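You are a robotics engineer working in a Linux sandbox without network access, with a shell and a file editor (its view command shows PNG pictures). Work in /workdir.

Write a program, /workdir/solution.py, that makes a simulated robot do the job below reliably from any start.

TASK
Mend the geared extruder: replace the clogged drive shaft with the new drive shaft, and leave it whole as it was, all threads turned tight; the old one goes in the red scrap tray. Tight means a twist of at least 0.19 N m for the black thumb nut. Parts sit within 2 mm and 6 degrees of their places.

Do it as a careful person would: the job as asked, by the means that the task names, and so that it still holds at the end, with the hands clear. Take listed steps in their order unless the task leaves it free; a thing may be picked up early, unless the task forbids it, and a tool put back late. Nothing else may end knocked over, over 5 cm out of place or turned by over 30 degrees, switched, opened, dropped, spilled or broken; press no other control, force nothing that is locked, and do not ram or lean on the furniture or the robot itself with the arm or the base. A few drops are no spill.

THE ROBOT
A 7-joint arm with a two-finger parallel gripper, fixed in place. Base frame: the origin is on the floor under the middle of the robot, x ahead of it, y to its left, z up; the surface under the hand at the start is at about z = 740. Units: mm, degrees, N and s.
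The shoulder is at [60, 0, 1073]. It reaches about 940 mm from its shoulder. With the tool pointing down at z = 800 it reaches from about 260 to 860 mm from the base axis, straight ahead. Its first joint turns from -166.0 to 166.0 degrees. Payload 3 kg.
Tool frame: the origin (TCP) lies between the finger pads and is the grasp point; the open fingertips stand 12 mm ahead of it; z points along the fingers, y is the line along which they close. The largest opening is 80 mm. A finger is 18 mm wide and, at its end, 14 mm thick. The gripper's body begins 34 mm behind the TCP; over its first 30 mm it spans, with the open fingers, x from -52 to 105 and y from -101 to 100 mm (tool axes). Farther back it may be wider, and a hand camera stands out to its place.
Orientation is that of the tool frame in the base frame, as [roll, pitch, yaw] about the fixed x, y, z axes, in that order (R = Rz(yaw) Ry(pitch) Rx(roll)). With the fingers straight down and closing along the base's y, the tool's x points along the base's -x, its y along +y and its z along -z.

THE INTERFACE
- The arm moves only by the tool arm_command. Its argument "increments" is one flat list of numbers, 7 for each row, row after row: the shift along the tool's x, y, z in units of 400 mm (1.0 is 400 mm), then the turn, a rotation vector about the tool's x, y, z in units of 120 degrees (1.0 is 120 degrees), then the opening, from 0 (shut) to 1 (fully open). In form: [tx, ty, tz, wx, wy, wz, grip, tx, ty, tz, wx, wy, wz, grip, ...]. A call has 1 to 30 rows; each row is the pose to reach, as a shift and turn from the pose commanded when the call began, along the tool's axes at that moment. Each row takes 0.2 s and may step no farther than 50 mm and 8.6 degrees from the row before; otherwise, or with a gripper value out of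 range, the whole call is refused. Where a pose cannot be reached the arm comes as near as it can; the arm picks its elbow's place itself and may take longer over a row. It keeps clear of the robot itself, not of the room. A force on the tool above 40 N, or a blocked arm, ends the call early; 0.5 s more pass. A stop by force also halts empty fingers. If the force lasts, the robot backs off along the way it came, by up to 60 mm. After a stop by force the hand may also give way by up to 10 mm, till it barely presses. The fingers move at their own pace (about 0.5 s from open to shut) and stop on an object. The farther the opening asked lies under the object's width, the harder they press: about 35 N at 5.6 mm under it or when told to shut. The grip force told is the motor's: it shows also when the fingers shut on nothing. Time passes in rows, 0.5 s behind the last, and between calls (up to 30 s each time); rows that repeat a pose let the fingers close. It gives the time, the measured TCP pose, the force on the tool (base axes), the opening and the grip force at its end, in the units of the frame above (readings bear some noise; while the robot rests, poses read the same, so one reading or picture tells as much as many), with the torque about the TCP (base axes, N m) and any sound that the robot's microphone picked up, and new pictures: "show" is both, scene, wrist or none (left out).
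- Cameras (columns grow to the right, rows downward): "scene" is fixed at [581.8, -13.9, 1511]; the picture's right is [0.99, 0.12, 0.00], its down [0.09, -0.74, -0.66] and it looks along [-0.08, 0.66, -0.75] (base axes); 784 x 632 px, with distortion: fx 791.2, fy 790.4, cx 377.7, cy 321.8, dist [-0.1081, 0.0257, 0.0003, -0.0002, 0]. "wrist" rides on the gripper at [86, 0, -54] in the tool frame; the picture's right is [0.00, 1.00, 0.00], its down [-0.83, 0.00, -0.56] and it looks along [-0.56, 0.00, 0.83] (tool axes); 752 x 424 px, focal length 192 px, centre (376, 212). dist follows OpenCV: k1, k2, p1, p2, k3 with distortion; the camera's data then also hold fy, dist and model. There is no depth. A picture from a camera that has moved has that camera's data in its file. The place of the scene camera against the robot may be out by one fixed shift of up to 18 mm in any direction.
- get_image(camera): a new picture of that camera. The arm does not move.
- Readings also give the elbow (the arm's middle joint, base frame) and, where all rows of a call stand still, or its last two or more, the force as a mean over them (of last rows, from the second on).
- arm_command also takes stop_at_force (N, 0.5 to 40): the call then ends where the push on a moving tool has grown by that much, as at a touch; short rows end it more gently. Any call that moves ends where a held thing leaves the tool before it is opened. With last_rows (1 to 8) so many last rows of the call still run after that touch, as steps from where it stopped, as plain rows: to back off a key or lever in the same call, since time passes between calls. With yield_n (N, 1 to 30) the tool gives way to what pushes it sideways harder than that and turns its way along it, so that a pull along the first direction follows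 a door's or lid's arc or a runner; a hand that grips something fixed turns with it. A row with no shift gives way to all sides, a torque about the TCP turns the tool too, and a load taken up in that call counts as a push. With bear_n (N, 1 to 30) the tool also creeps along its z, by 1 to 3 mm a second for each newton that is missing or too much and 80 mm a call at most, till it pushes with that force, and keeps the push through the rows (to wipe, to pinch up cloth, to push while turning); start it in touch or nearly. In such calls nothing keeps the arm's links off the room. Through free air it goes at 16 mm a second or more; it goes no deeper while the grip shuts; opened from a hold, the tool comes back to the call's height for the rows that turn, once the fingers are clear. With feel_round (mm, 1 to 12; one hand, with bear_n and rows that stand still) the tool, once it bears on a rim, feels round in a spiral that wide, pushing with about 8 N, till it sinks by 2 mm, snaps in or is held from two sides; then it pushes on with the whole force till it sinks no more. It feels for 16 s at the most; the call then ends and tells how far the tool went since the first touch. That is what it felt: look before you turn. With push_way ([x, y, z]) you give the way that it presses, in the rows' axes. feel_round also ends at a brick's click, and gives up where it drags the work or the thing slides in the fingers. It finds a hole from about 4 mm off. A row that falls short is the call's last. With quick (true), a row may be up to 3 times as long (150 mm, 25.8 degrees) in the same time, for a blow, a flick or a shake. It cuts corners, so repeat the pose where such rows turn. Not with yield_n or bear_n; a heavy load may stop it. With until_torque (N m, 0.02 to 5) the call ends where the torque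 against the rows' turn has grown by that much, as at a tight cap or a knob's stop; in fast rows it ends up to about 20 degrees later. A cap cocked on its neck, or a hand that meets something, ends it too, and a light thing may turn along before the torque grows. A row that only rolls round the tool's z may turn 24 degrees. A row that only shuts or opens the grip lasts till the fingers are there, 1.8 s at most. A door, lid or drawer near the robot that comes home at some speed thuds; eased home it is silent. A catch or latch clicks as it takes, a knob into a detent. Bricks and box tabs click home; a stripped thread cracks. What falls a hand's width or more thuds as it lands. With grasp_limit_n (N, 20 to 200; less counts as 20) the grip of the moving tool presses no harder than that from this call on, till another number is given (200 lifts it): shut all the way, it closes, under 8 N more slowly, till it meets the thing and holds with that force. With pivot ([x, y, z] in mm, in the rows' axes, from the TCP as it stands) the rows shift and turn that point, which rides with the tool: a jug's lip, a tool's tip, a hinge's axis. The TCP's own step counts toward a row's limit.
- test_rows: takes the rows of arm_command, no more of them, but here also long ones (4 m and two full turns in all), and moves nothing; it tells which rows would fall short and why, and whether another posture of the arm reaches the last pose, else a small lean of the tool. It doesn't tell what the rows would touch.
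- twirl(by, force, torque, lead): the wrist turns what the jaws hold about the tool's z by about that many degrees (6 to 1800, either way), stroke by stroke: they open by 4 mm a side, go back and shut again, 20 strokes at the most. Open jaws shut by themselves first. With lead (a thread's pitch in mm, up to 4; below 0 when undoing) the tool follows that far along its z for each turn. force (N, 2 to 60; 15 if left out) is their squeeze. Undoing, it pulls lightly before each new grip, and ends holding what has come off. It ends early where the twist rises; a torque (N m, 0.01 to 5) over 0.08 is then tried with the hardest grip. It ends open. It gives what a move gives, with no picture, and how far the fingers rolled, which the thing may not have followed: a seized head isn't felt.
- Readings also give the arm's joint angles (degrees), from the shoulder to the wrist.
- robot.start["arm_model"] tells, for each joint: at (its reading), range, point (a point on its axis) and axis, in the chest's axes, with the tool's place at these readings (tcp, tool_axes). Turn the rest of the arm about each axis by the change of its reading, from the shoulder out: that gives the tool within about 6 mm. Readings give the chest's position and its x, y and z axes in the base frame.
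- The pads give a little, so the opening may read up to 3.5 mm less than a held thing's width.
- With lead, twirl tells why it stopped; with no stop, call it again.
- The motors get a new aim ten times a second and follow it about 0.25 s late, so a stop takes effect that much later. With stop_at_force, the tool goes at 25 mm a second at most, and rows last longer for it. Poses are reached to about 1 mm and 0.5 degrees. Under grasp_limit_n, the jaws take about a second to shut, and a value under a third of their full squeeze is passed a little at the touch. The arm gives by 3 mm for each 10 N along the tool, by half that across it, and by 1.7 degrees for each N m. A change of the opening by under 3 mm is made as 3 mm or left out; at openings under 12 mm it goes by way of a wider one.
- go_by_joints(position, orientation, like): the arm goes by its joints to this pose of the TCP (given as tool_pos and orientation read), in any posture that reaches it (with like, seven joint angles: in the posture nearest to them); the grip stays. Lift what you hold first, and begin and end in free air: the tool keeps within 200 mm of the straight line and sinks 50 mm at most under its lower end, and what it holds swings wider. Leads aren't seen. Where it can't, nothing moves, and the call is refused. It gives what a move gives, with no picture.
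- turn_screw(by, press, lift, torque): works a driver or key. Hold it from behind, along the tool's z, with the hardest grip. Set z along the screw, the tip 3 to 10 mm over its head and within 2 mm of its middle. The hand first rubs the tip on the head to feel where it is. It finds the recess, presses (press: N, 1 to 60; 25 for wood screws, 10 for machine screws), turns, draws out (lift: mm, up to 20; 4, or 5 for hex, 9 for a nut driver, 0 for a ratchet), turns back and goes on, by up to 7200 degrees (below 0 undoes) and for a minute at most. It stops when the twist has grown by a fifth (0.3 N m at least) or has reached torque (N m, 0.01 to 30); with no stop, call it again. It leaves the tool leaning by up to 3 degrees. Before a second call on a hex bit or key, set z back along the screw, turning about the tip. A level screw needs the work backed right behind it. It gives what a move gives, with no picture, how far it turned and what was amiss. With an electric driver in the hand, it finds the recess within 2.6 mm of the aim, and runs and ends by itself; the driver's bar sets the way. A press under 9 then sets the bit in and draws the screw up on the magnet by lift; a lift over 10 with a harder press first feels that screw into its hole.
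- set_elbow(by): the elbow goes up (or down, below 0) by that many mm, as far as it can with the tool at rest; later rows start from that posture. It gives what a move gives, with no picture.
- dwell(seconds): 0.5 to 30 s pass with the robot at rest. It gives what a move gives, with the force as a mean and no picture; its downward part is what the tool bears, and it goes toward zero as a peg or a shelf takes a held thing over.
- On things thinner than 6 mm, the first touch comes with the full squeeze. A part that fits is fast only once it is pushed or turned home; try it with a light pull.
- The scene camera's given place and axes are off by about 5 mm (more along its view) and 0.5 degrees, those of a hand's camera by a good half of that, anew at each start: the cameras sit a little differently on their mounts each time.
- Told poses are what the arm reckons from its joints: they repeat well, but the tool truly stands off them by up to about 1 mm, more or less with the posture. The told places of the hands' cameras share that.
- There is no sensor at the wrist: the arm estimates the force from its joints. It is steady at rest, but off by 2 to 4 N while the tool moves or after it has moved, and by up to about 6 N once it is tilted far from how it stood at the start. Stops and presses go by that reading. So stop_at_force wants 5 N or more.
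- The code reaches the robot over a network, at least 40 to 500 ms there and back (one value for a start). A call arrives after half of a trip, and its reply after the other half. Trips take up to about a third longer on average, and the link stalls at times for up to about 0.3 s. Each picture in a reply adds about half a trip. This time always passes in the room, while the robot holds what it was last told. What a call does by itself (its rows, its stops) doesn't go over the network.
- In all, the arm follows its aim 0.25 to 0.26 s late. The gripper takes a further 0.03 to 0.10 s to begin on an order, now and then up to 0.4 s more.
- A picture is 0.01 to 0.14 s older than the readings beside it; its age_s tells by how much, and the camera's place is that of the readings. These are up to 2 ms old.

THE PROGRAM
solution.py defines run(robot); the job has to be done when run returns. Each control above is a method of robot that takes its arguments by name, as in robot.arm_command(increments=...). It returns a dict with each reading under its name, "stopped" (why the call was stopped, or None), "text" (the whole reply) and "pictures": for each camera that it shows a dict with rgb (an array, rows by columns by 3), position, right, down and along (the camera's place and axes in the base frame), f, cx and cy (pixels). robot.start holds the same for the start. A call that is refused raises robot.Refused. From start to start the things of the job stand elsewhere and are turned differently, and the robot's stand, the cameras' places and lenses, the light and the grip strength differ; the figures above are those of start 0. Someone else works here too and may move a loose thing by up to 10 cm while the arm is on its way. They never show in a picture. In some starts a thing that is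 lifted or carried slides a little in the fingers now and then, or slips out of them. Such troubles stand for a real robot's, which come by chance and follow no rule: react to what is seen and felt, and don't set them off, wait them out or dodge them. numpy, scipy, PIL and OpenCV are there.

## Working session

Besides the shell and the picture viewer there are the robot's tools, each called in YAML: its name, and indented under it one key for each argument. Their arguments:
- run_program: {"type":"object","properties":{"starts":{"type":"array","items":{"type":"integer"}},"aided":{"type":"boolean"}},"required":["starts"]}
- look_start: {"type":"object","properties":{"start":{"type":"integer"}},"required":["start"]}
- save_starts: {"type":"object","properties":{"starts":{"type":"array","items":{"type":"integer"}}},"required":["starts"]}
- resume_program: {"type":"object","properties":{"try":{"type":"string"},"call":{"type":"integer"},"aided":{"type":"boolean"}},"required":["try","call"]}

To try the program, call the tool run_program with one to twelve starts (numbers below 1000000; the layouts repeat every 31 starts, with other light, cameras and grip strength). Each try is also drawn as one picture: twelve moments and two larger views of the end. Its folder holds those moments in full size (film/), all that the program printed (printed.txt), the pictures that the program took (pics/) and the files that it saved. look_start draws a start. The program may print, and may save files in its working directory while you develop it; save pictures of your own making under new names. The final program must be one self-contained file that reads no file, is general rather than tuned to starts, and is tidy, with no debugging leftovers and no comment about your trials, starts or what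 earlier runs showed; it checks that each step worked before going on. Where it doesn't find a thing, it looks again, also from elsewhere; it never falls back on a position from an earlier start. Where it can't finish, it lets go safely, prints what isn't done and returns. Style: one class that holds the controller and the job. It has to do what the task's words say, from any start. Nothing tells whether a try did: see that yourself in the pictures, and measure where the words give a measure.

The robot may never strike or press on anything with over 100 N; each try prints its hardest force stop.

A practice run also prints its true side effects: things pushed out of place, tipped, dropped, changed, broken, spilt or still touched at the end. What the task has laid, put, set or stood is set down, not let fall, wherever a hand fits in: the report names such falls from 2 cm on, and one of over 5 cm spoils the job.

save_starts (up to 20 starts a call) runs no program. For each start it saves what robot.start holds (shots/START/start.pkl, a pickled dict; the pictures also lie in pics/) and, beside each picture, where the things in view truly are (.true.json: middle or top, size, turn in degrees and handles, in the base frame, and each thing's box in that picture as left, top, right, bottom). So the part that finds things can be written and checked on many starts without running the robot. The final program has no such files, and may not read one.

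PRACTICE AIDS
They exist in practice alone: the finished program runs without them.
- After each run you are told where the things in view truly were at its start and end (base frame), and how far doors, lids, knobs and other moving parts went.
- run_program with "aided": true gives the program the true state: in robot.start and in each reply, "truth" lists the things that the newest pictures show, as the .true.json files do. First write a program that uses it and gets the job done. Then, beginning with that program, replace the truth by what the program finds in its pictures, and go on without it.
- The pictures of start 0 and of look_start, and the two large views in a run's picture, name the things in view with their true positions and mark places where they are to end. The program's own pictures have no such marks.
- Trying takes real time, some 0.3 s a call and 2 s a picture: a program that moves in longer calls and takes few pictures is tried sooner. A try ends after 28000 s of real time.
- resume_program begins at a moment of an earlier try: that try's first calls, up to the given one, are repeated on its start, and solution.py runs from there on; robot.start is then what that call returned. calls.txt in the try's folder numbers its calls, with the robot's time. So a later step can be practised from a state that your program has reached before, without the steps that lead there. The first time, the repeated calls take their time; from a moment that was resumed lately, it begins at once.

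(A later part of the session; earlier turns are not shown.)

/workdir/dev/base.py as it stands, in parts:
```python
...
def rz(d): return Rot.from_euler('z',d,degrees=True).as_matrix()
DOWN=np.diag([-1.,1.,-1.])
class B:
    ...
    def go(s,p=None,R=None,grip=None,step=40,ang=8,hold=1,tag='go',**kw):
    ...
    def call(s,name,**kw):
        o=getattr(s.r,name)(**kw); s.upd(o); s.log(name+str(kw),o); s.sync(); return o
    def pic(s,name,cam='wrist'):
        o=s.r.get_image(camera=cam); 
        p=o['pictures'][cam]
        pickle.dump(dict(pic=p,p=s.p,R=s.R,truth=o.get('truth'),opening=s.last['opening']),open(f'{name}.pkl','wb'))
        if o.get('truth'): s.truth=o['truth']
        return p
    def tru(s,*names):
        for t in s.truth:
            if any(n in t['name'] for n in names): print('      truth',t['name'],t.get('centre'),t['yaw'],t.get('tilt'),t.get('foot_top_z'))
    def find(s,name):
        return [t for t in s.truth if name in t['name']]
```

resume_program:
  try: "005_start0"
  call: 20
  aided: true

```text
start 0: the program ran to its end; ended at 158 s after 160 calls; force stops 0; side effects: ex nut is still touched; picture: runs/014_start0/film.png
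truly, at the start (base frame, mm): idler bearing middle [543.0, 543.0, 775.0], turned -45.0 degrees; new drive shaft middle [370.0, 605.0, 775.0], turned -26.0 degrees; green bearing cover middle [559.0, 559.0, 791.0], turned -45.0 degrees; small white gear middle [587.0, 587.0, 807.0], turned 45.0 degrees; big white gear middle [559.0, 559.0, 808.0], turned -45.0 degrees; black thumb nut middle [515.0, 602.0, 803.0], turned -45.0 degrees; black thumb nut middle [602.0, 515.0, 803.0], turned -45.0 degrees; clogged drive shaft middle [559.0, 559.0, 790.0], turned -45.0 degrees; red scrap tray top [714.0, 424.0, 744.0], turned -45.0 degrees; orange shaft holder middle [449.0, 689.0, 747.0], turned -45.0 degrees
truly, at the end (base frame, mm): idler bearing middle [543.0, 543.0, 775.0], turned -45.0 degrees; new drive shaft middle [370.0, 605.0, 775.0], turned -26.0 degrees; green bearing cover middle [559.0, 559.0, 791.0], turned -45.0 degrees; small white gear middle [587.0, 587.0, 807.0], turned 45.0 degrees; big white gear middle [524.0, 410.0, 752.0], turned -45.0 degrees; black thumb nut middle [515.0, 602.0, 803.0], turned -45.0 degrees; black thumb nut middle [602.0, 515.0, 803.0], turned -64.0 degrees; clogged drive shaft middle [559.0, 559.0, 790.0], turned -45.0 degrees; red scrap tray top [714.0, 424.0, 744.0], turned -45.0 degrees; red scrap tray middle [714.0, 424.0, 754.0], turned -45.0 degrees; orange shaft holder middle [449.0, 689.0, 747.0], turned -45.0 degrees; leaflet middle [716.0, 787.0, 873.0], turned -45.0 degrees; brown pizza box inner wall middle [771.0, 234.0, 741.0], turned to 0.0 degrees (shut 90.0, open 0.0); brown pizza box wall top middle [790.0, 214.0, 741.0], turned to -0.0 degrees (shut 90.0, open 0.0); brown pizza box left front ear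 middle [884.0, 270.0, 741.0], turned to -0.0 degrees (shut 90.0, open 0.0); brown pizza box front wall middle [810.0, 194.0, 741.0], turned to -0.0 degrees (shut 90.0, open 0.0)
truly, parts that move: brown pizza box inner wall turns from 90 (shut) to 0 (open) degrees: 0 at the start, 0 to 0 on the way, 0 at the end; brown pizza box wall top turns from 90 (shut) to 0 (open) degrees: -0 at the start, -0 to -0 on the way, -0 at the end; brown pizza box right front ear turns from 90 (shut) to 0 (open) degrees: -0 at the start, -0 to -0 on the way, -0 at the end; brown pizza box front wall turns from 90 (shut) to 0 (open) degrees: -0 at the start, -0 to -0 on the way, -0 at the end; brown pizza box left front ear turns from 90 (shut) to 0 (open) degrees: -0 at the start, -0 to -0 on the way, -0 at the end
6.4 34.6 False
undo yaw 2.7 nut [2.0] Tz 0.16 0.16 F [1.7, 2.2, 1.3] op 26.4 34.7 False
undo yaw 5.7 nut [6.0] Tz -0.02 -0.01 F [0.8, 0.9, 1.2] op 26.4 34.9 False
undo yaw 8.6 nut [8.0] Tz 0.08 0.07 F [0.6, 0.0, 0.6] op 26.4 34.7 False
undo yaw 11.8 nut [12.0] Tz 0.06 0.03 F [2.4, 1.2, 0.8] op 26.4 34.5 False
undo yaw 14.6 nut [14.0] Tz 0.06 0.08 F [1.4, 1.5, 0.7] op 26.4 34.9 False
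do yaw 11.8 nut [12.0] Tz -0.03 -0.03 F [1.2, 0.5, 0.9] op 26.4 34.8 False
do yaw 9.0 nut [9.0] Tz -0.04 -0.04 F [0.7, 0.4, 0.6] op 26.4 34.7 False
do yaw 5.8 nut [6.0] Tz 0.0 -0.03 F [0.0, -1.4, 0.6] op 26.4 35.3 False
do yaw 2.9 nut [3.0] Tz -0.08 -0.03 F [2.2, 1.1, 0.9] op 26.4 34.6 False
do yaw -0.3 nut [-1.0] Tz -0.01 0.0 F [-1.4, -2.6, 3.9] op 26.4 35.0 False
do yaw -3.1 nut [-3.0] Tz -0.06 -0.03 F [2.2, 1.5, 2.1] op 26.4 35.2 False
do yaw -6.3 nut [-6.0] Tz 0.15 0.15 F [1.4, 0.6, 1.3] op 26.4 34.9 False
do yaw -9.1 nut [-9.0] Tz 0.08 0.08 F [0.8, 1.4, 0.8] op 26.4 34.9 False
do yaw -12.3 nut [-12.0] Tz 0.0 -0.01 F [1.8, -0.3, 0.5] op 26.4 35.4 False
do yaw -15.1 nut [-15.0] Tz -0.04 0.01 F [-0.3, -0.1, 1.1] op 26.4 34.7 False
do yaw -18.3 nut [-18.0] Tz 0.16 0.16 F [-0.3, -1.5, 1.0] op 26.4 34.5 False
do yaw -21.1 nut [-21.0] Tz 0.07 0.02 F [0.6, 0.9, 0.4] op 26.4 34.9 False
do yaw -24.0 nut [-24.0] Tz 0.15 0.15 F [2.9, 0.3, 0.4] op 26.4 35.3 False
do yaw -27.1 nut [-27.0] Tz 0.14 0.09 F [0.8, -0.3, 0.1] op 26.4 34.8 False
do yaw -30.1 nut [-30.0] Tz 0.09 -0.03 F [-0.3, -0.8, 1.4] op 26.4 34.6 False
do yaw -33.2 nut [-33.0] Tz 0.08 0.01 F [0.3, -1.3, 1.0] op 26.4 35.0 False
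do yaw -36.3 nut [-36.0] Tz 0.07 0.06 F [1.1, -0.9, 1.0] op 26.4 34.6 False
do yaw -39.3 nut [-39.0] Tz -0.01 -0.04 F [-0.4, -0.7, 1.8] op 26.4 35.0 False
do yaw -42.2 nut [-42.0] Tz 0.12 0.06 F [0.6, -0.7, 0.5] op 26.4 34.9 False
do yaw -45.1 nut [-45.0] Tz 0.08 -0.01 F [0.5, 0.1, 0.6] op 26.4 34.8 False
do yaw -48.1 nut [-48.0] Tz -0.02 0.04 F [-1.1, -0.7, 2.1] op 26.4 35.3 False
do yaw -51.0 nut [-50.0] Tz 0.0 -0.03 F [2.7, 0.1, 0.7] op 26.4 34.6 False
do yaw -53.9 nut [-53.0] Tz -0.04 0.02 F [-0.3, -0.3, 0.8] op 26.4 35.1 False
do yaw -57.0 nut [-56.0] Tz 0.2 0.01 F [0.9, -0.7, 1.2] op 26.4 35.1 False
do yaw -60.0 nut [-59.0] Tz 0.21 0.0 F [1.7, -0.2, 0.3] op 26.4 35.2 False
do yaw -63.3 nut [-62.0] Tz 0.22 0.0 F [2.0, -0.5, 0.7] op 26.4 35.8 False
do yaw -66.1 nut [-64.0] Tz 0.37 0.04 F [1.8, -1.8, 0.2] op 26.4 35.1 False
do yaw -69.1 nut [-64.0] Tz 0.06 0.02 F [2.0, 2.2, 0.8] op 26.4 34.5 False
```

```bash
cd /workdir; cat runs/014_start0/printed.txt | sed 's/ False//'
```

```text
free cw yaw -48.1 nut None Tz 0.03 0.03 F [1.3, -0.2, 0.3] op 45.3 0.0
free cw yaw -51.2 nut None Tz 0.09 0.09 F [0.6, 0.7, 0.9] op 45.3 0.0
free cw yaw -54.0 nut None Tz 0.14 0.12 F [0.1, 0.2, -0.1] op 45.3 0.1
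free ccw yaw -51.2 nut None Tz -0.03 -0.01 F [0.3, -1.1, 0.1] op 45.3 0.3
free ccw yaw -48.1 nut None Tz 0.02 0.01 F [0.2, -0.4, 0.9] op 45.3 0.0
free ccw yaw -45.2 nut None Tz -0.03 -0.03 F [0.3, 0.2, 0.7] op 45.3 0.0
grip yaw -45.2 nut [-45.0] Tz 0.05 -0.05 F [0.6, -0.8, 1.6] op 26.4 35.3
undo yaw -42.2 nut [-42.0] Tz -0.07 -0.05 F [-0.6, -0.5, 0.2] op 26.4 34.6
undo yaw -39.2 nut [-39.0] Tz 0.06 0.06 F [1.2, 0.1, 1.4] op 26.4 35.3
undo yaw -36.1 nut [-36.0] Tz -0.03 0.05 F [0.0, -0.2, 2.1] op 26.4 35.2
undo yaw -33.1 nut [-33.0] Tz 0.1 0.12 F [-0.3, -0.6, 1.5] op 26.4 35.3
undo yaw -30.3 nut [-30.0] Tz 0.09 0.12 F [-1.0, -3.7, 3.0] op 26.4 35.0
undo yaw -27.3 nut [-27.0] Tz 0.05 0.02 F [-0.1, -1.4, 1.9] op 26.4 34.8
undo yaw -24.2 nut [-24.0] Tz 0.05 0.06 F [-1.5, -4.1, 1.5] op 26.4 35.0
undo yaw -21.1 nut [-21.0] Tz 0.19 0.15 F [0.9, 0.4, 0.7] op 26.4 34.8
undo yaw -18.3 nut [-18.0] Tz -0.03 -0.07 F [0.2, -1.3, 1.4] op 26.4 34.4
undo yaw -15.1 nut [-15.0] Tz -0.08 -0.08 F [0.4, 0.9, 1.1] op 26.4 34.8
undo yaw -12.2 nut [-12.0] Tz 0.11 0.14 F [-1.6, 0.1, 1.2] op 26.4 34.7
undo yaw -9.4 nut [-10.0] Tz 0.27 0.24 F [-2.1, -0.5, 2.4] op 26.4 34.9
undo yaw -6.2 nut [-6.0] Tz 0.06 0.04 F [-0.8, -0.8, 1.3] op 26.4 34.7
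undo yaw -3.3 nut [-3.0] Tz 0.1 0.1 F [1.4, 1.1, 1.4] op 26.4 35.4
undo yaw -0.2 nut [0.0] Tz 0.11 0.14 F [0.1, -1.2, 2.0] op 26.4 34.6
undo yaw 2.7 nut [2.0] Tz 0.16 0.16 F [1.7, 2.2, 1.3] op 26.4 34.7
undo yaw 5.7 nut [6.0] Tz -0.02 -0.01 F [0.8, 0.9, 1.2] op 26.4 34.9
undo yaw 8.6 nut [8.0] Tz 0.08 0.07 F [0.6, 0.0, 0.6] op 26.4 34.7
undo yaw 11.8 nut [12.0] Tz 0.06 0.03 F [2.4, 1.2, 0.8] op 26.4 34.5
undo yaw 14.6 nut [14.0] Tz 0.06 0.08 F [1.4, 1.5, 0.7] op 26.4 34.9
do yaw 11.8 nut [12.0] Tz -0.03 -0.03 F [1.2, 0.5, 0.9] op 26.4 34.8
do yaw 9.0 nut [9.0] Tz -0.04 -0.04 F [0.7, 0.4, 0.6] op 26.4 34.7
do yaw 5.8 nut [6.0] Tz 0.0 -0.03 F [0.0, -1.4, 0.6] op 26.4 35.3
do yaw 2.9 nut [3.0] Tz -0.08 -0.03 F [2.2, 1.1, 0.9] op 26.4 34.6
do yaw -0.3 nut [-1.0] Tz -0.01 0.0 F [-1.4, -2.6, 3.9] op 26.4 35.0
do yaw -3.1 nut [-3.0] Tz -0.06 -0.03 F [2.2, 1.5, 2.1] op 26.4 35.2
do yaw -6.3 nut [-6.0] Tz 0.15 0.15 F [1.4, 0.6, 1.3] op 26.4 34.9
do yaw -9.1 nut [-9.0] Tz 0.08 0.08 F [0.8, 1.4, 0.8] op 26.4 34.9
do yaw -12.3 nut [-12.0] Tz 0.0 -0.01 F [1.8, -0.3, 0.5] op 26.4 35.4
do yaw -15.1 nut [-15.0] Tz -0.04 0.01 F [-0.3, -0.1, 1.1] op 26.4 34.7
do yaw -18.3 nut [-18.0] Tz 0.16 0.16 F [-0.3, -1.5, 1.0] op 26.4 34.5
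do yaw -21.1 nut [-21.0] Tz 0.07 0.02 F [0.6, 0.9, 0.4] op 26.4 34.9
do yaw -24.0 nut [-24.0] Tz 0.15 0.15 F [2.9, 0.3, 0.4] op 26.4 35.3
do yaw -27.1 nut [-27.0] Tz 0.14 0.09 F [0.8, -0.3, 0.1] op 26.4 34.8
do yaw -30.1 nut [-30.0] Tz 0.09 -0.03 F [-0.3, -0.8, 1.4] op 26.4 34.6
do yaw -33.2 nut [-33.0] Tz 0.08 0.01 F [0.3, -1.3, 1.0] op 26.4 35.0
do yaw -36.3 nut [-36.0] Tz 0.07 0.06 F [1.1, -0.9, 1.0] op 26.4 34.6
do yaw -39.3 nut [-39.0] Tz -0.01 -0.04 F [-0.4, -0.7, 1.8] op 26.4 35.0
do yaw -42.2 nut [-42.0] Tz 0.12 0.06 F [0.6, -0.7, 0.5] op 26.4 34.9
do yaw -45.1 nut [-45.0] Tz 0.08 -0.01 F [0.5, 0.1, 0.6] op 26.4 34.8
do yaw -48.1 nut [-48.0] Tz -0.02 0.04 F [-1.1, -0.7, 2.1] op 26.4 35.3
do yaw -51.0 nut [-50.0] Tz 0.0 -0.03 F [2.7, 0.1, 0.7] op 26.4 34.6
do yaw -53.9 nut [-53.0] Tz -0.04 0.02 F [-0.3, -0.3, 0.8] op 26.4 35.1
do yaw -57.0 nut [-56.0] Tz 0.2 0.01 F [0.9, -0.7, 1.2] op 26.4 35.1
do yaw -60.0 nut [-59.0] Tz 0.21 0.0 F [1.7, -0.2, 0.3] op 26.4 35.2
do yaw -63.3 nut [-62.0] Tz 0.22 0.0 F [2.0, -0.5, 0.7] op 26.4 35.8
do yaw -66.1 nut [-64.0] Tz 0.37 0.04 F [1.8, -1.8, 0.2] op 26.4 35.1
do yaw -69.1 nut [-64.0] Tz 0.06 0.02 F [2.0, 2.2, 0.8] op 26.4 34.5
```

```bash
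cd /workdir; tail -1 runs/014_start0/calls.txt; cat > solution.py <<'E'
import sys; sys.path.insert(0,'/workdir/dev')
from base import *
def run(robot):
    b=B(robot)
    C=np.array([558.6,558.6,0]); E=rz(-45)
    W=lambda x,y,z: C+E@np.array([x,y,z],float)
    R0=E@rz(90)@DOWN
    b.go(grip=40,hold=3)
    for tq in (0.25,0.4,0.6,2):
        b.call('twirl',by=200,force=60,lead=1.0,torque=tq); b.pic('x'); b.tru('black')
    b.call('twirl',by=200,force=60,torque=3); b.pic('x'); b.tru('black')
    b.go(b.cp+[0,0,60],grip=40); b.go(W(0,-100,900),R0); b.pic('o')
    for k in range(3):
        t=b.find('big')[0]; P=np.array(t['centre'])*[1,1,0]; Rg=rz(t['yaw']+45)@R0
        b.go(P+[0,0,850],Rg,grip=32); b.go(P+[0,0,790]); b.pic('o')
        if b.find('big')[0]['centre']==t['centre']: break
    b.go(P+[0,0,765],step=15,hold=2)
    b.go(grip=0,hold=4,tag='grip'); b.pic('c0'); b.tru('big')
    b.go(P+[0,0,860],step=15); b.go(W(0,0,860),R0,step=20); b.go(W(0,0,853),hold=2); b.pic('c1'); b.tru('big')
    for dx,dy,a in ((0,0,0),(1,0,0),(0,-1,0),(0,0,3),(0,0,-6),(0,0,12),(0,0,25)):
        b.go(W(dx,dy,853),rz(a)@R0,step=5,hold=2)
        b.go(W(dx,dy,815),step=3,stop_at_force=6,tag=f'down {dx} {dy} {a}');  b.pic('x'); b.tru('big','clog','small')
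        b.go(b.cp*[1,1,0]+[0,0,853],step=5,hold=2,tag='up')
E
```

```text
180 158.1 s get_image
```

resume_program:
  try: "014_start0"
  call: 180
  aided: true

```text
start 0: the program ran to its end; ended at 311 s after 52 calls; force stops 0; side effects: ex wheel is still touched; picture: runs/015_start0/film.png
truly, at the start (base frame, mm): idler bearing middle [543.0, 543.0, 775.0], turned -45.0 degrees; new drive shaft middle [370.0, 605.0, 775.0], turned -26.0 degrees; green bearing cover middle [559.0, 559.0, 791.0], turned -45.0 degrees; small white gear middle [587.0, 587.0, 807.0], turned 45.0 degrees; big white gear middle [559.0, 559.0, 808.0], turned -45.0 degrees; black thumb nut middle [515.0, 602.0, 803.0], turned -45.0 degrees; black thumb nut middle [602.0, 515.0, 803.0], turned -45.0 degrees; clogged drive shaft middle [559.0, 559.0, 790.0], turned -45.0 degrees; red scrap tray top [714.0, 424.0, 744.0], turned -45.0 degrees; orange shaft holder middle [449.0, 689.0, 747.0], turned -45.0 degrees
truly, at the end (base frame, mm): idler bearing middle [543.0, 543.0, 775.0], turned -45.0 degrees; new drive shaft middle [370.0, 605.0, 775.0], turned -26.0 degrees; green bearing cover middle [559.0, 559.0, 791.0], turned -45.0 degrees; small white gear middle [587.0, 587.0, 807.0], turned 37.0 degrees; big white gear middle [558.0, 557.0, 840.0], turned -20.0 degrees; black thumb nut middle [515.0, 602.0, 803.0], turned -45.0 degrees; black thumb nut middle [602.0, 515.0, 803.0], turned -86.0 degrees; clogged drive shaft middle [559.0, 559.0, 790.0], turned -43.0 degrees; red scrap tray top [714.0, 424.0, 744.0], turned -45.0 degrees; orange shaft holder middle [449.0, 689.0, 747.0], turned -45.0 degrees; red scrap tray middle [714.0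, 424.0, 754.0], turned -45.0 degrees; leaflet middle [716.0, 787.0, 873.0], turned -45.0 degrees; narrow terminal block middle [328.0, 789.0, 754.0], turned -45.0 degrees; white thumb nut middle [382.0, 870.0, 747.0], turned -45.0 degrees; wide terminal block middle [304.0, 813.0, 754.0], turned -45.0 degrees; white plug holder middle [290.0, 827.0, 745.0], turned -45.0 degrees
truly, parts that move: brown pizza box inner wall turns from 90 (shut) to 0 (open) degrees: 0 at the start, 0 to 0 on the way, 0 at the end; brown pizza box wall top turns from 90 (shut) to 0 (open) degrees: -0 at the start, -0 to -0 on the way, -0 at the end; brown pizza box left front ear turns from 90 (shut) to 0 (open) degrees: -0 at the start, -0 to -0 on the way, -0 at the end; brown pizza box front wall turns from 90 (shut) to 0 (open) degrees: -0 at the start, -0 to -0 on the way, -0 at the end
132.0] F=[0.7, -0.3, 1.3] T=[0.05, -0.08, -0.13] open=21.1 gf=35.0 q7=4.5 stop=stopped in row 10: the force on the tool changed by as much as was ask
      truth small white gear [587.0, 587.0, 807.0] 39.0 0 [797.0, 816.0]
      truth big white gear [558.0, 559.0, 817.0] -42.0 1 [804.0, 831.0]
      truth clogged drive shaft [558.0, 559.0, 790.0] -43.0 0 [755.0, 825.0]
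[up] t=293.9 p=[558.8, 558.7, 853.1] o=[179.8, 0.1, -132.0] F=[1.6, 0.3, 0.3] T=[-0.01, 0.05, -0.17] open=21.1 gf=34.6 q7=4.4 stop=None
[go] t=295.3 p=[558.3, 558.4, 852.9] o=[-179.6, 0.2, -140.9] F=[0.9, -0.6, 0.9] T=[0.2, -0.02, 0.03] open=21.1 gf=34.9 q7=13.0 stop=None
[down 0 0 -6] t=298.8 p=[559.0, 559.4, 820.8] o=[-179.6, 0.2, -140.9] F=[0.6, 0.4, 0.7] T=[0.09, -0.11, 0.11] open=21.1 gf=35.7 q7=13.1 stop=stopped in row 14: the force on the tool changed by as much as was ask
      truth small white gear [587.0, 587.0, 807.0] 37.0 0 [797.0, 816.0]
      truth big white gear [559.0, 559.0, 809.0] -51.0 1 [796.0, 822.0]
      truth clogged drive shaft [559.0, 559.0, 790.0] -47.0 0 [755.0, 825.0]
[up] t=301.5 p=[559.0, 558.8, 852.9] o=[-179.6, 0.2, -140.9] F=[1.5, -1.2, 0.5] T=[0.23, -0.03, -0.11] open=21.1 gf=35.0 q7=13.0 stop=None
[go] t=303.1 p=[558.5, 558.3, 853.1] o=[179.9, 0.0, -123.1] F=[1.1, 0.1, 0.0] T=[-0.05, -0.13, -0.14] open=21.1 gf=34.5 q7=-3.7 stop=None
[down 0 0 12] t=304.6 p=[559.2, 559.2, 846.7] o=[179.9, 0.0, -123.1] F=[0.5, -1.3, -0.8] T=[0.27, -0.11, 0.06] open=21.1 gf=34.9 q7=-3.6 stop=stopped in row 5: the force on the tool changed by as much as was aske
      truth big white gear [559.0, 559.0, 834.0] -33.0 1 [821.0, 848.0]
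      truth clogged drive shaft [558.0, 559.0, 790.0] -45.0 0 [756.0, 825.0]
[up] t=306.3 p=[558.6, 558.4, 853.5] o=[179.9, 0.0, -123.1] F=[0.8, -0.2, -0.3] T=[0.11, -0.09, -0.12] open=21.1 gf=34.8 q7=-3.7 stop=None
[go] t=307.8 p=[558.1, 558.1, 854.0] o=[-180.0, 0.0, -110.0] F=[-0.3, 0.4, -0.3] T=[0.03, -0.07, 0.01] open=21.1 gf=35.4 q7=-15.7 stop=None
[down 0 0 25] t=309.3 p=[558.3, 558.3, 847.7] o=[-180.0, 0.0, -110.0] F=[0.7, 0.9, 0.6] T=[0.04, -0.13, -0.12] open=21.1 gf=34.8 q7=-15.7 stop=stopped in row 5: the force on the tool changed by as much as was aske
      truth big white gear [558.0, 558.0, 835.0] -20.0 1 [822.0, 849.0]
      truth clogged drive shaft [558.0, 558.0, 790.0] -43.0 1 [755.0, 825.0]
[up] t=311.0 p=[558.2, 557.9, 852.9] o=[-180.0, 0.0, -110.0] F=[0.6, -0.5, -0.5] T=[0.03, 0.06, -0.16] open=21.1 gf=35.2 q7=-15.7 stop=None
```

```bash
cd /workdir; cut -c1-200 runs/015_start0/printed.txt | grep -v -e '^\[go\]' -e '^\[up\]' -e '515.0, 602.0'| head -62
```

```text
[twirl{'by': 200, 'force': 60, 'lead': 1.0, 'torque': 0.25}] t=172.2 p=[602.1, 514.9, 808.6] o=[-180.0, -0.1, -169.9] F=[0.0, -0.8, 0.4] T=[0.15, -0.11, 0.07] open=40.9 gf=0.2 q7=31.3 stop=the twist a
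     fingers rolled: 2.0 | strokes: 2 | stopped: the twist at the wrist rose to the torque asked for
      truth black thumb nut [602.0, 515.0, 803.0] -65.0 0 [796.0, 811.0]
[twirl{'by': 200, 'force': 60, 'lead': 1.0, 'torque': 0.4}] t=184.8 p=[602.1, 514.9, 808.5] o=[-180.0, -0.1, 174.3] F=[0.7, -0.2, 0.4] T=[0.11, 0.02, 0.12] open=40.9 gf=0.1 q7=45.9 stop=the twist at t
     fingers rolled: 8.0 | strokes: 2 | stopped: the twist at the wrist rose to the torque asked for
      truth black thumb nut [602.0, 515.0, 803.0] -80.0 0 [796.0, 811.0]
[twirl{'by': 200, 'force': 60, 'lead': 1.0, 'torque': 0.6}] t=214.6 p=[605.2, 513.3, 808.8] o=[-180.0, -0.5, -147.0] F=[0.8, -0.5, 0.2] T=[0.15, -0.2, 0.08] open=40.3 gf=0.1 q7=12.4 stop=None
     fingers rolled: 200.0 | strokes: 4
      truth black thumb nut [602.0, 515.0, 803.0] -83.0 0 [796.0, 811.0]
[twirl{'by': 200, 'force': 60, 'lead': 1.0, 'torque': 2}] t=232.4 p=[604.0, 513.9, 809.8] o=[-180.0, 0.0, -167.1] F=[1.1, -0.1, -0.1] T=[0.13, -0.12, 0.03] open=41.2 gf=0.1 q7=31.5 stop=None
     fingers rolled: 200.0 | strokes: 3
      truth black thumb nut [602.0, 515.0, 803.0] -84.0 0 [796.0, 811.0]
[twirl{'by': 200, 'force': 60, 'torque': 3}] t=249.5 p=[600.7, 516.7, 810.2] o=[-179.4, -0.3, 173.8] F=[1.0, -0.1, 1.5] T=[0.15, -0.06, -0.01] open=41.2 gf=0.0 q7=49.6 stop=None
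     fingers rolled: 200.0 | strokes: 2
      truth black thumb nut [602.0, 515.0, 803.0] -86.0 0 [796.0, 811.0]
[grip] t=259.6 p=[524.2, 410.4, 765.0] o=[179.8, 0.1, -134.8] F=[0.6, 0.0, 1.5] T=[0.19, 0.05, 0.12] open=21.1 gf=35.3 q7=1.7 stop=None
      truth big white gear [524.0, 410.0, 753.0] -45.0 1 [739.0, 766.0]
      truth big white gear [558.0, 558.0, 841.0] -45.0 1 [828.0, 854.0]
[down 0 0 0] t=270.5 p=[558.7, 559.0, 821.1] o=[179.8, 0.1, -134.8] F=[-0.1, -0.2, 1.0] T=[0.05, -0.19, 0.18] open=21.1 gf=35.1 q7=7.0 stop=stopped in row 14: the force on the tool changed by as much 
      truth small white gear [587.0, 587.0, 807.0] 45.0 0 [797.0, 816.0]
      truth big white gear [558.0, 558.0, 809.0] -45.0 1 [795.0, 822.0]
      truth clogged drive shaft [558.0, 559.0, 790.0] -45.0 0 [755.0, 825.0]
[down 1 0 0] t=277.8 p=[560.0, 558.3, 821.0] o=[179.7, 0.1, -134.8] F=[0.4, 0.2, 1.1] T=[0.02, -0.06, 0.1] open=21.1 gf=34.9 q7=6.9 stop=stopped in row 14: the force on the tool changed by as much as 
      truth small white gear [587.0, 587.0, 807.0] 45.0 0 [797.0, 816.0]
      truth big white gear [560.0, 558.0, 809.0] -45.0 1 [795.0, 822.0]
      truth clogged drive shaft [559.0, 558.0, 790.0] -45.0 1 [755.0, 825.0]
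[down 0 -1 0] t=285.0 p=[558.8, 558.4, 821.0] o=[179.8, 0.1, -134.8] F=[0.0, 0.1, 1.3] T=[0.08, -0.19, 0.19] open=21.1 gf=34.4 q7=7.1 stop=stopped in row 14: the force on the tool changed by as much a
      truth small white gear [587.0, 587.0, 807.0] 45.0 0 [797.0, 816.0]
      truth big white gear [558.0, 558.0, 809.0] -45.0 1 [795.0, 822.0]
      truth clogged drive shaft [558.0, 559.0, 790.0] -45.0 0 [755.0, 825.0]
[down 0 0 3] t=291.6 p=[558.7, 558.8, 829.9] o=[179.8, 0.1, -132.0] F=[0.7, -0.3, 1.3] T=[0.05, -0.08, -0.13] open=21.1 gf=35.0 q7=4.5 stop=stopped in row 10: the force on the tool changed by as much 
      truth small white gear [587.0, 587.0, 807.0] 39.0 0 [797.0, 816.0]
      truth big white gear [558.0, 559.0, 817.0] -42.0 1 [804.0, 831.0]
      truth clogged drive shaft [558.0, 559.0, 790.0] -43.0 0 [755.0, 825.0]
[down 0 0 -6] t=298.8 p=[559.0, 559.4, 820.8] o=[-179.6, 0.2, -140.9] F=[0.6, 0.4, 0.7] T=[0.09, -0.11, 0.11] open=21.1 gf=35.7 q7=13.1 stop=stopped in row 14: the force on the tool changed by as much
      truth small white gear [587.0, 587.0, 807.0] 37.0 0 [797.0, 816.0]
      truth big white gear [559.0, 559.0, 809.0] -51.0 1 [796.0, 822.0]
      truth clogged drive shaft [559.0, 559.0, 790.0] -47.0 0 [755.0, 825.0]
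[down 0 0 12] t=304.6 p=[559.2, 559.2, 846.7] o=[179.9, 0.0, -123.1] F=[0.5, -1.3, -0.8] T=[0.27, -0.11, 0.06] open=21.1 gf=34.9 q7=-3.6 stop=stopped in row 5: the force on the tool changed by as much
      truth big white gear [559.0, 559.0, 834.0] -33.0 1 [821.0, 848.0]
      truth clogged drive shaft [558.0, 559.0, 790.0] -45.0 0 [756.0, 825.0]
[down 0 0 25] t=309.3 p=[558.3, 558.3, 847.7] o=[-180.0, 0.0, -110.0] F=[0.7, 0.9, 0.6] T=[0.04, -0.13, -0.12] open=21.1 gf=34.8 q7=-15.7 stop=stopped in row 5: the force on the tool changed by as muc
      truth big white gear [558.0, 558.0, 835.0] -20.0 1 [822.0, 849.0]
      truth clogged drive shaft [558.0, 558.0, 790.0] -43.0 1 [755.0, 825.0]
```

```bash
cd /workdir; cat > solution.py <<'E'
import sys; sys.path.insert(0,'/workdir/dev')
from base import *
def run(robot):
    b=B(robot); b.log=lambda *a:None
    out=[]
    g=b.find('big')[0]; cov=b.find('green')[0]; tray=b.find('scrap')[0]; new=b.find('new')[0]
    C=np.array(g['centre'])*[1,1,0]; E=rz(cov['yaw'])
    W=lambda x,y,z: C+E@np.array([x,y,z],float)
    R0=E@rz(90)@DOWN
    L=lambda t:E.T@(np.array(t.get('centre',t.get('top')))-C)
    best=max([(x,y) for x in range(-150,151,50) for y in(-150,-200)],key=lambda p:min(np.hypot(*(L(t)[:2]-p)) for t in(tray,new)))
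    def chk(tag,o):
        b.pic('x'); t=b.find('big')
        if not t: out.append(tag+'?'); return
        t=t[0]; d=b.R.T@(np.array(t['centre'])-b.p)
        out.append(f"{tag}{'!LEFT' if o['stopped'] else ''}({d[0]:.0f},{d[1]:.0f},{d[2]:.0f}|{t['yaw']-cov['yaw']:.0f},{t['tilt']})")
        return b.last['opening']>3
    b.go(b.cp*[1,1,0]+[0,0,1050],R0); b.go(W(0,0,900),R0,grip=34); b.go(W(0,0,821),step=20,hold=2)
    for k in range(5):
        o=b.go(grip=0,hold=4); out.append(f"\nG{o['gripper_force']}"); chk('',o)
        o=b.go(b.cp*[1,1,0]+[0,0,865],step=10)
        if not chk('up',o): break
        o=b.go(W(*best,865) if k%2==0 else W(0,-100,865),step=25)
        if not chk('mv',o): break
        o=b.go(W(*best,865),step=25);o=b.go(W(*best,775),step=25)
        if not chk('dn',o): break
        b.go(W(*best,750),step=3,stop_at_force=6); b.go(grip=34,hold=3); b.go(b.cp+[0,0,30]); b.pic('x')
        t=b.find('big')[0]; P=np.array(t['centre'])*[1,1,0]; b.go(P+[0,0,795]); b.pic('x')
        t=b.find('big')[0]; P=np.array(t['centre'])*[1,1,0]; b.go(P+[0,0,795]); b.go(P+[0,0,765],step=15)
    print(' '.join(out))
E
```

```text
(no output)
```

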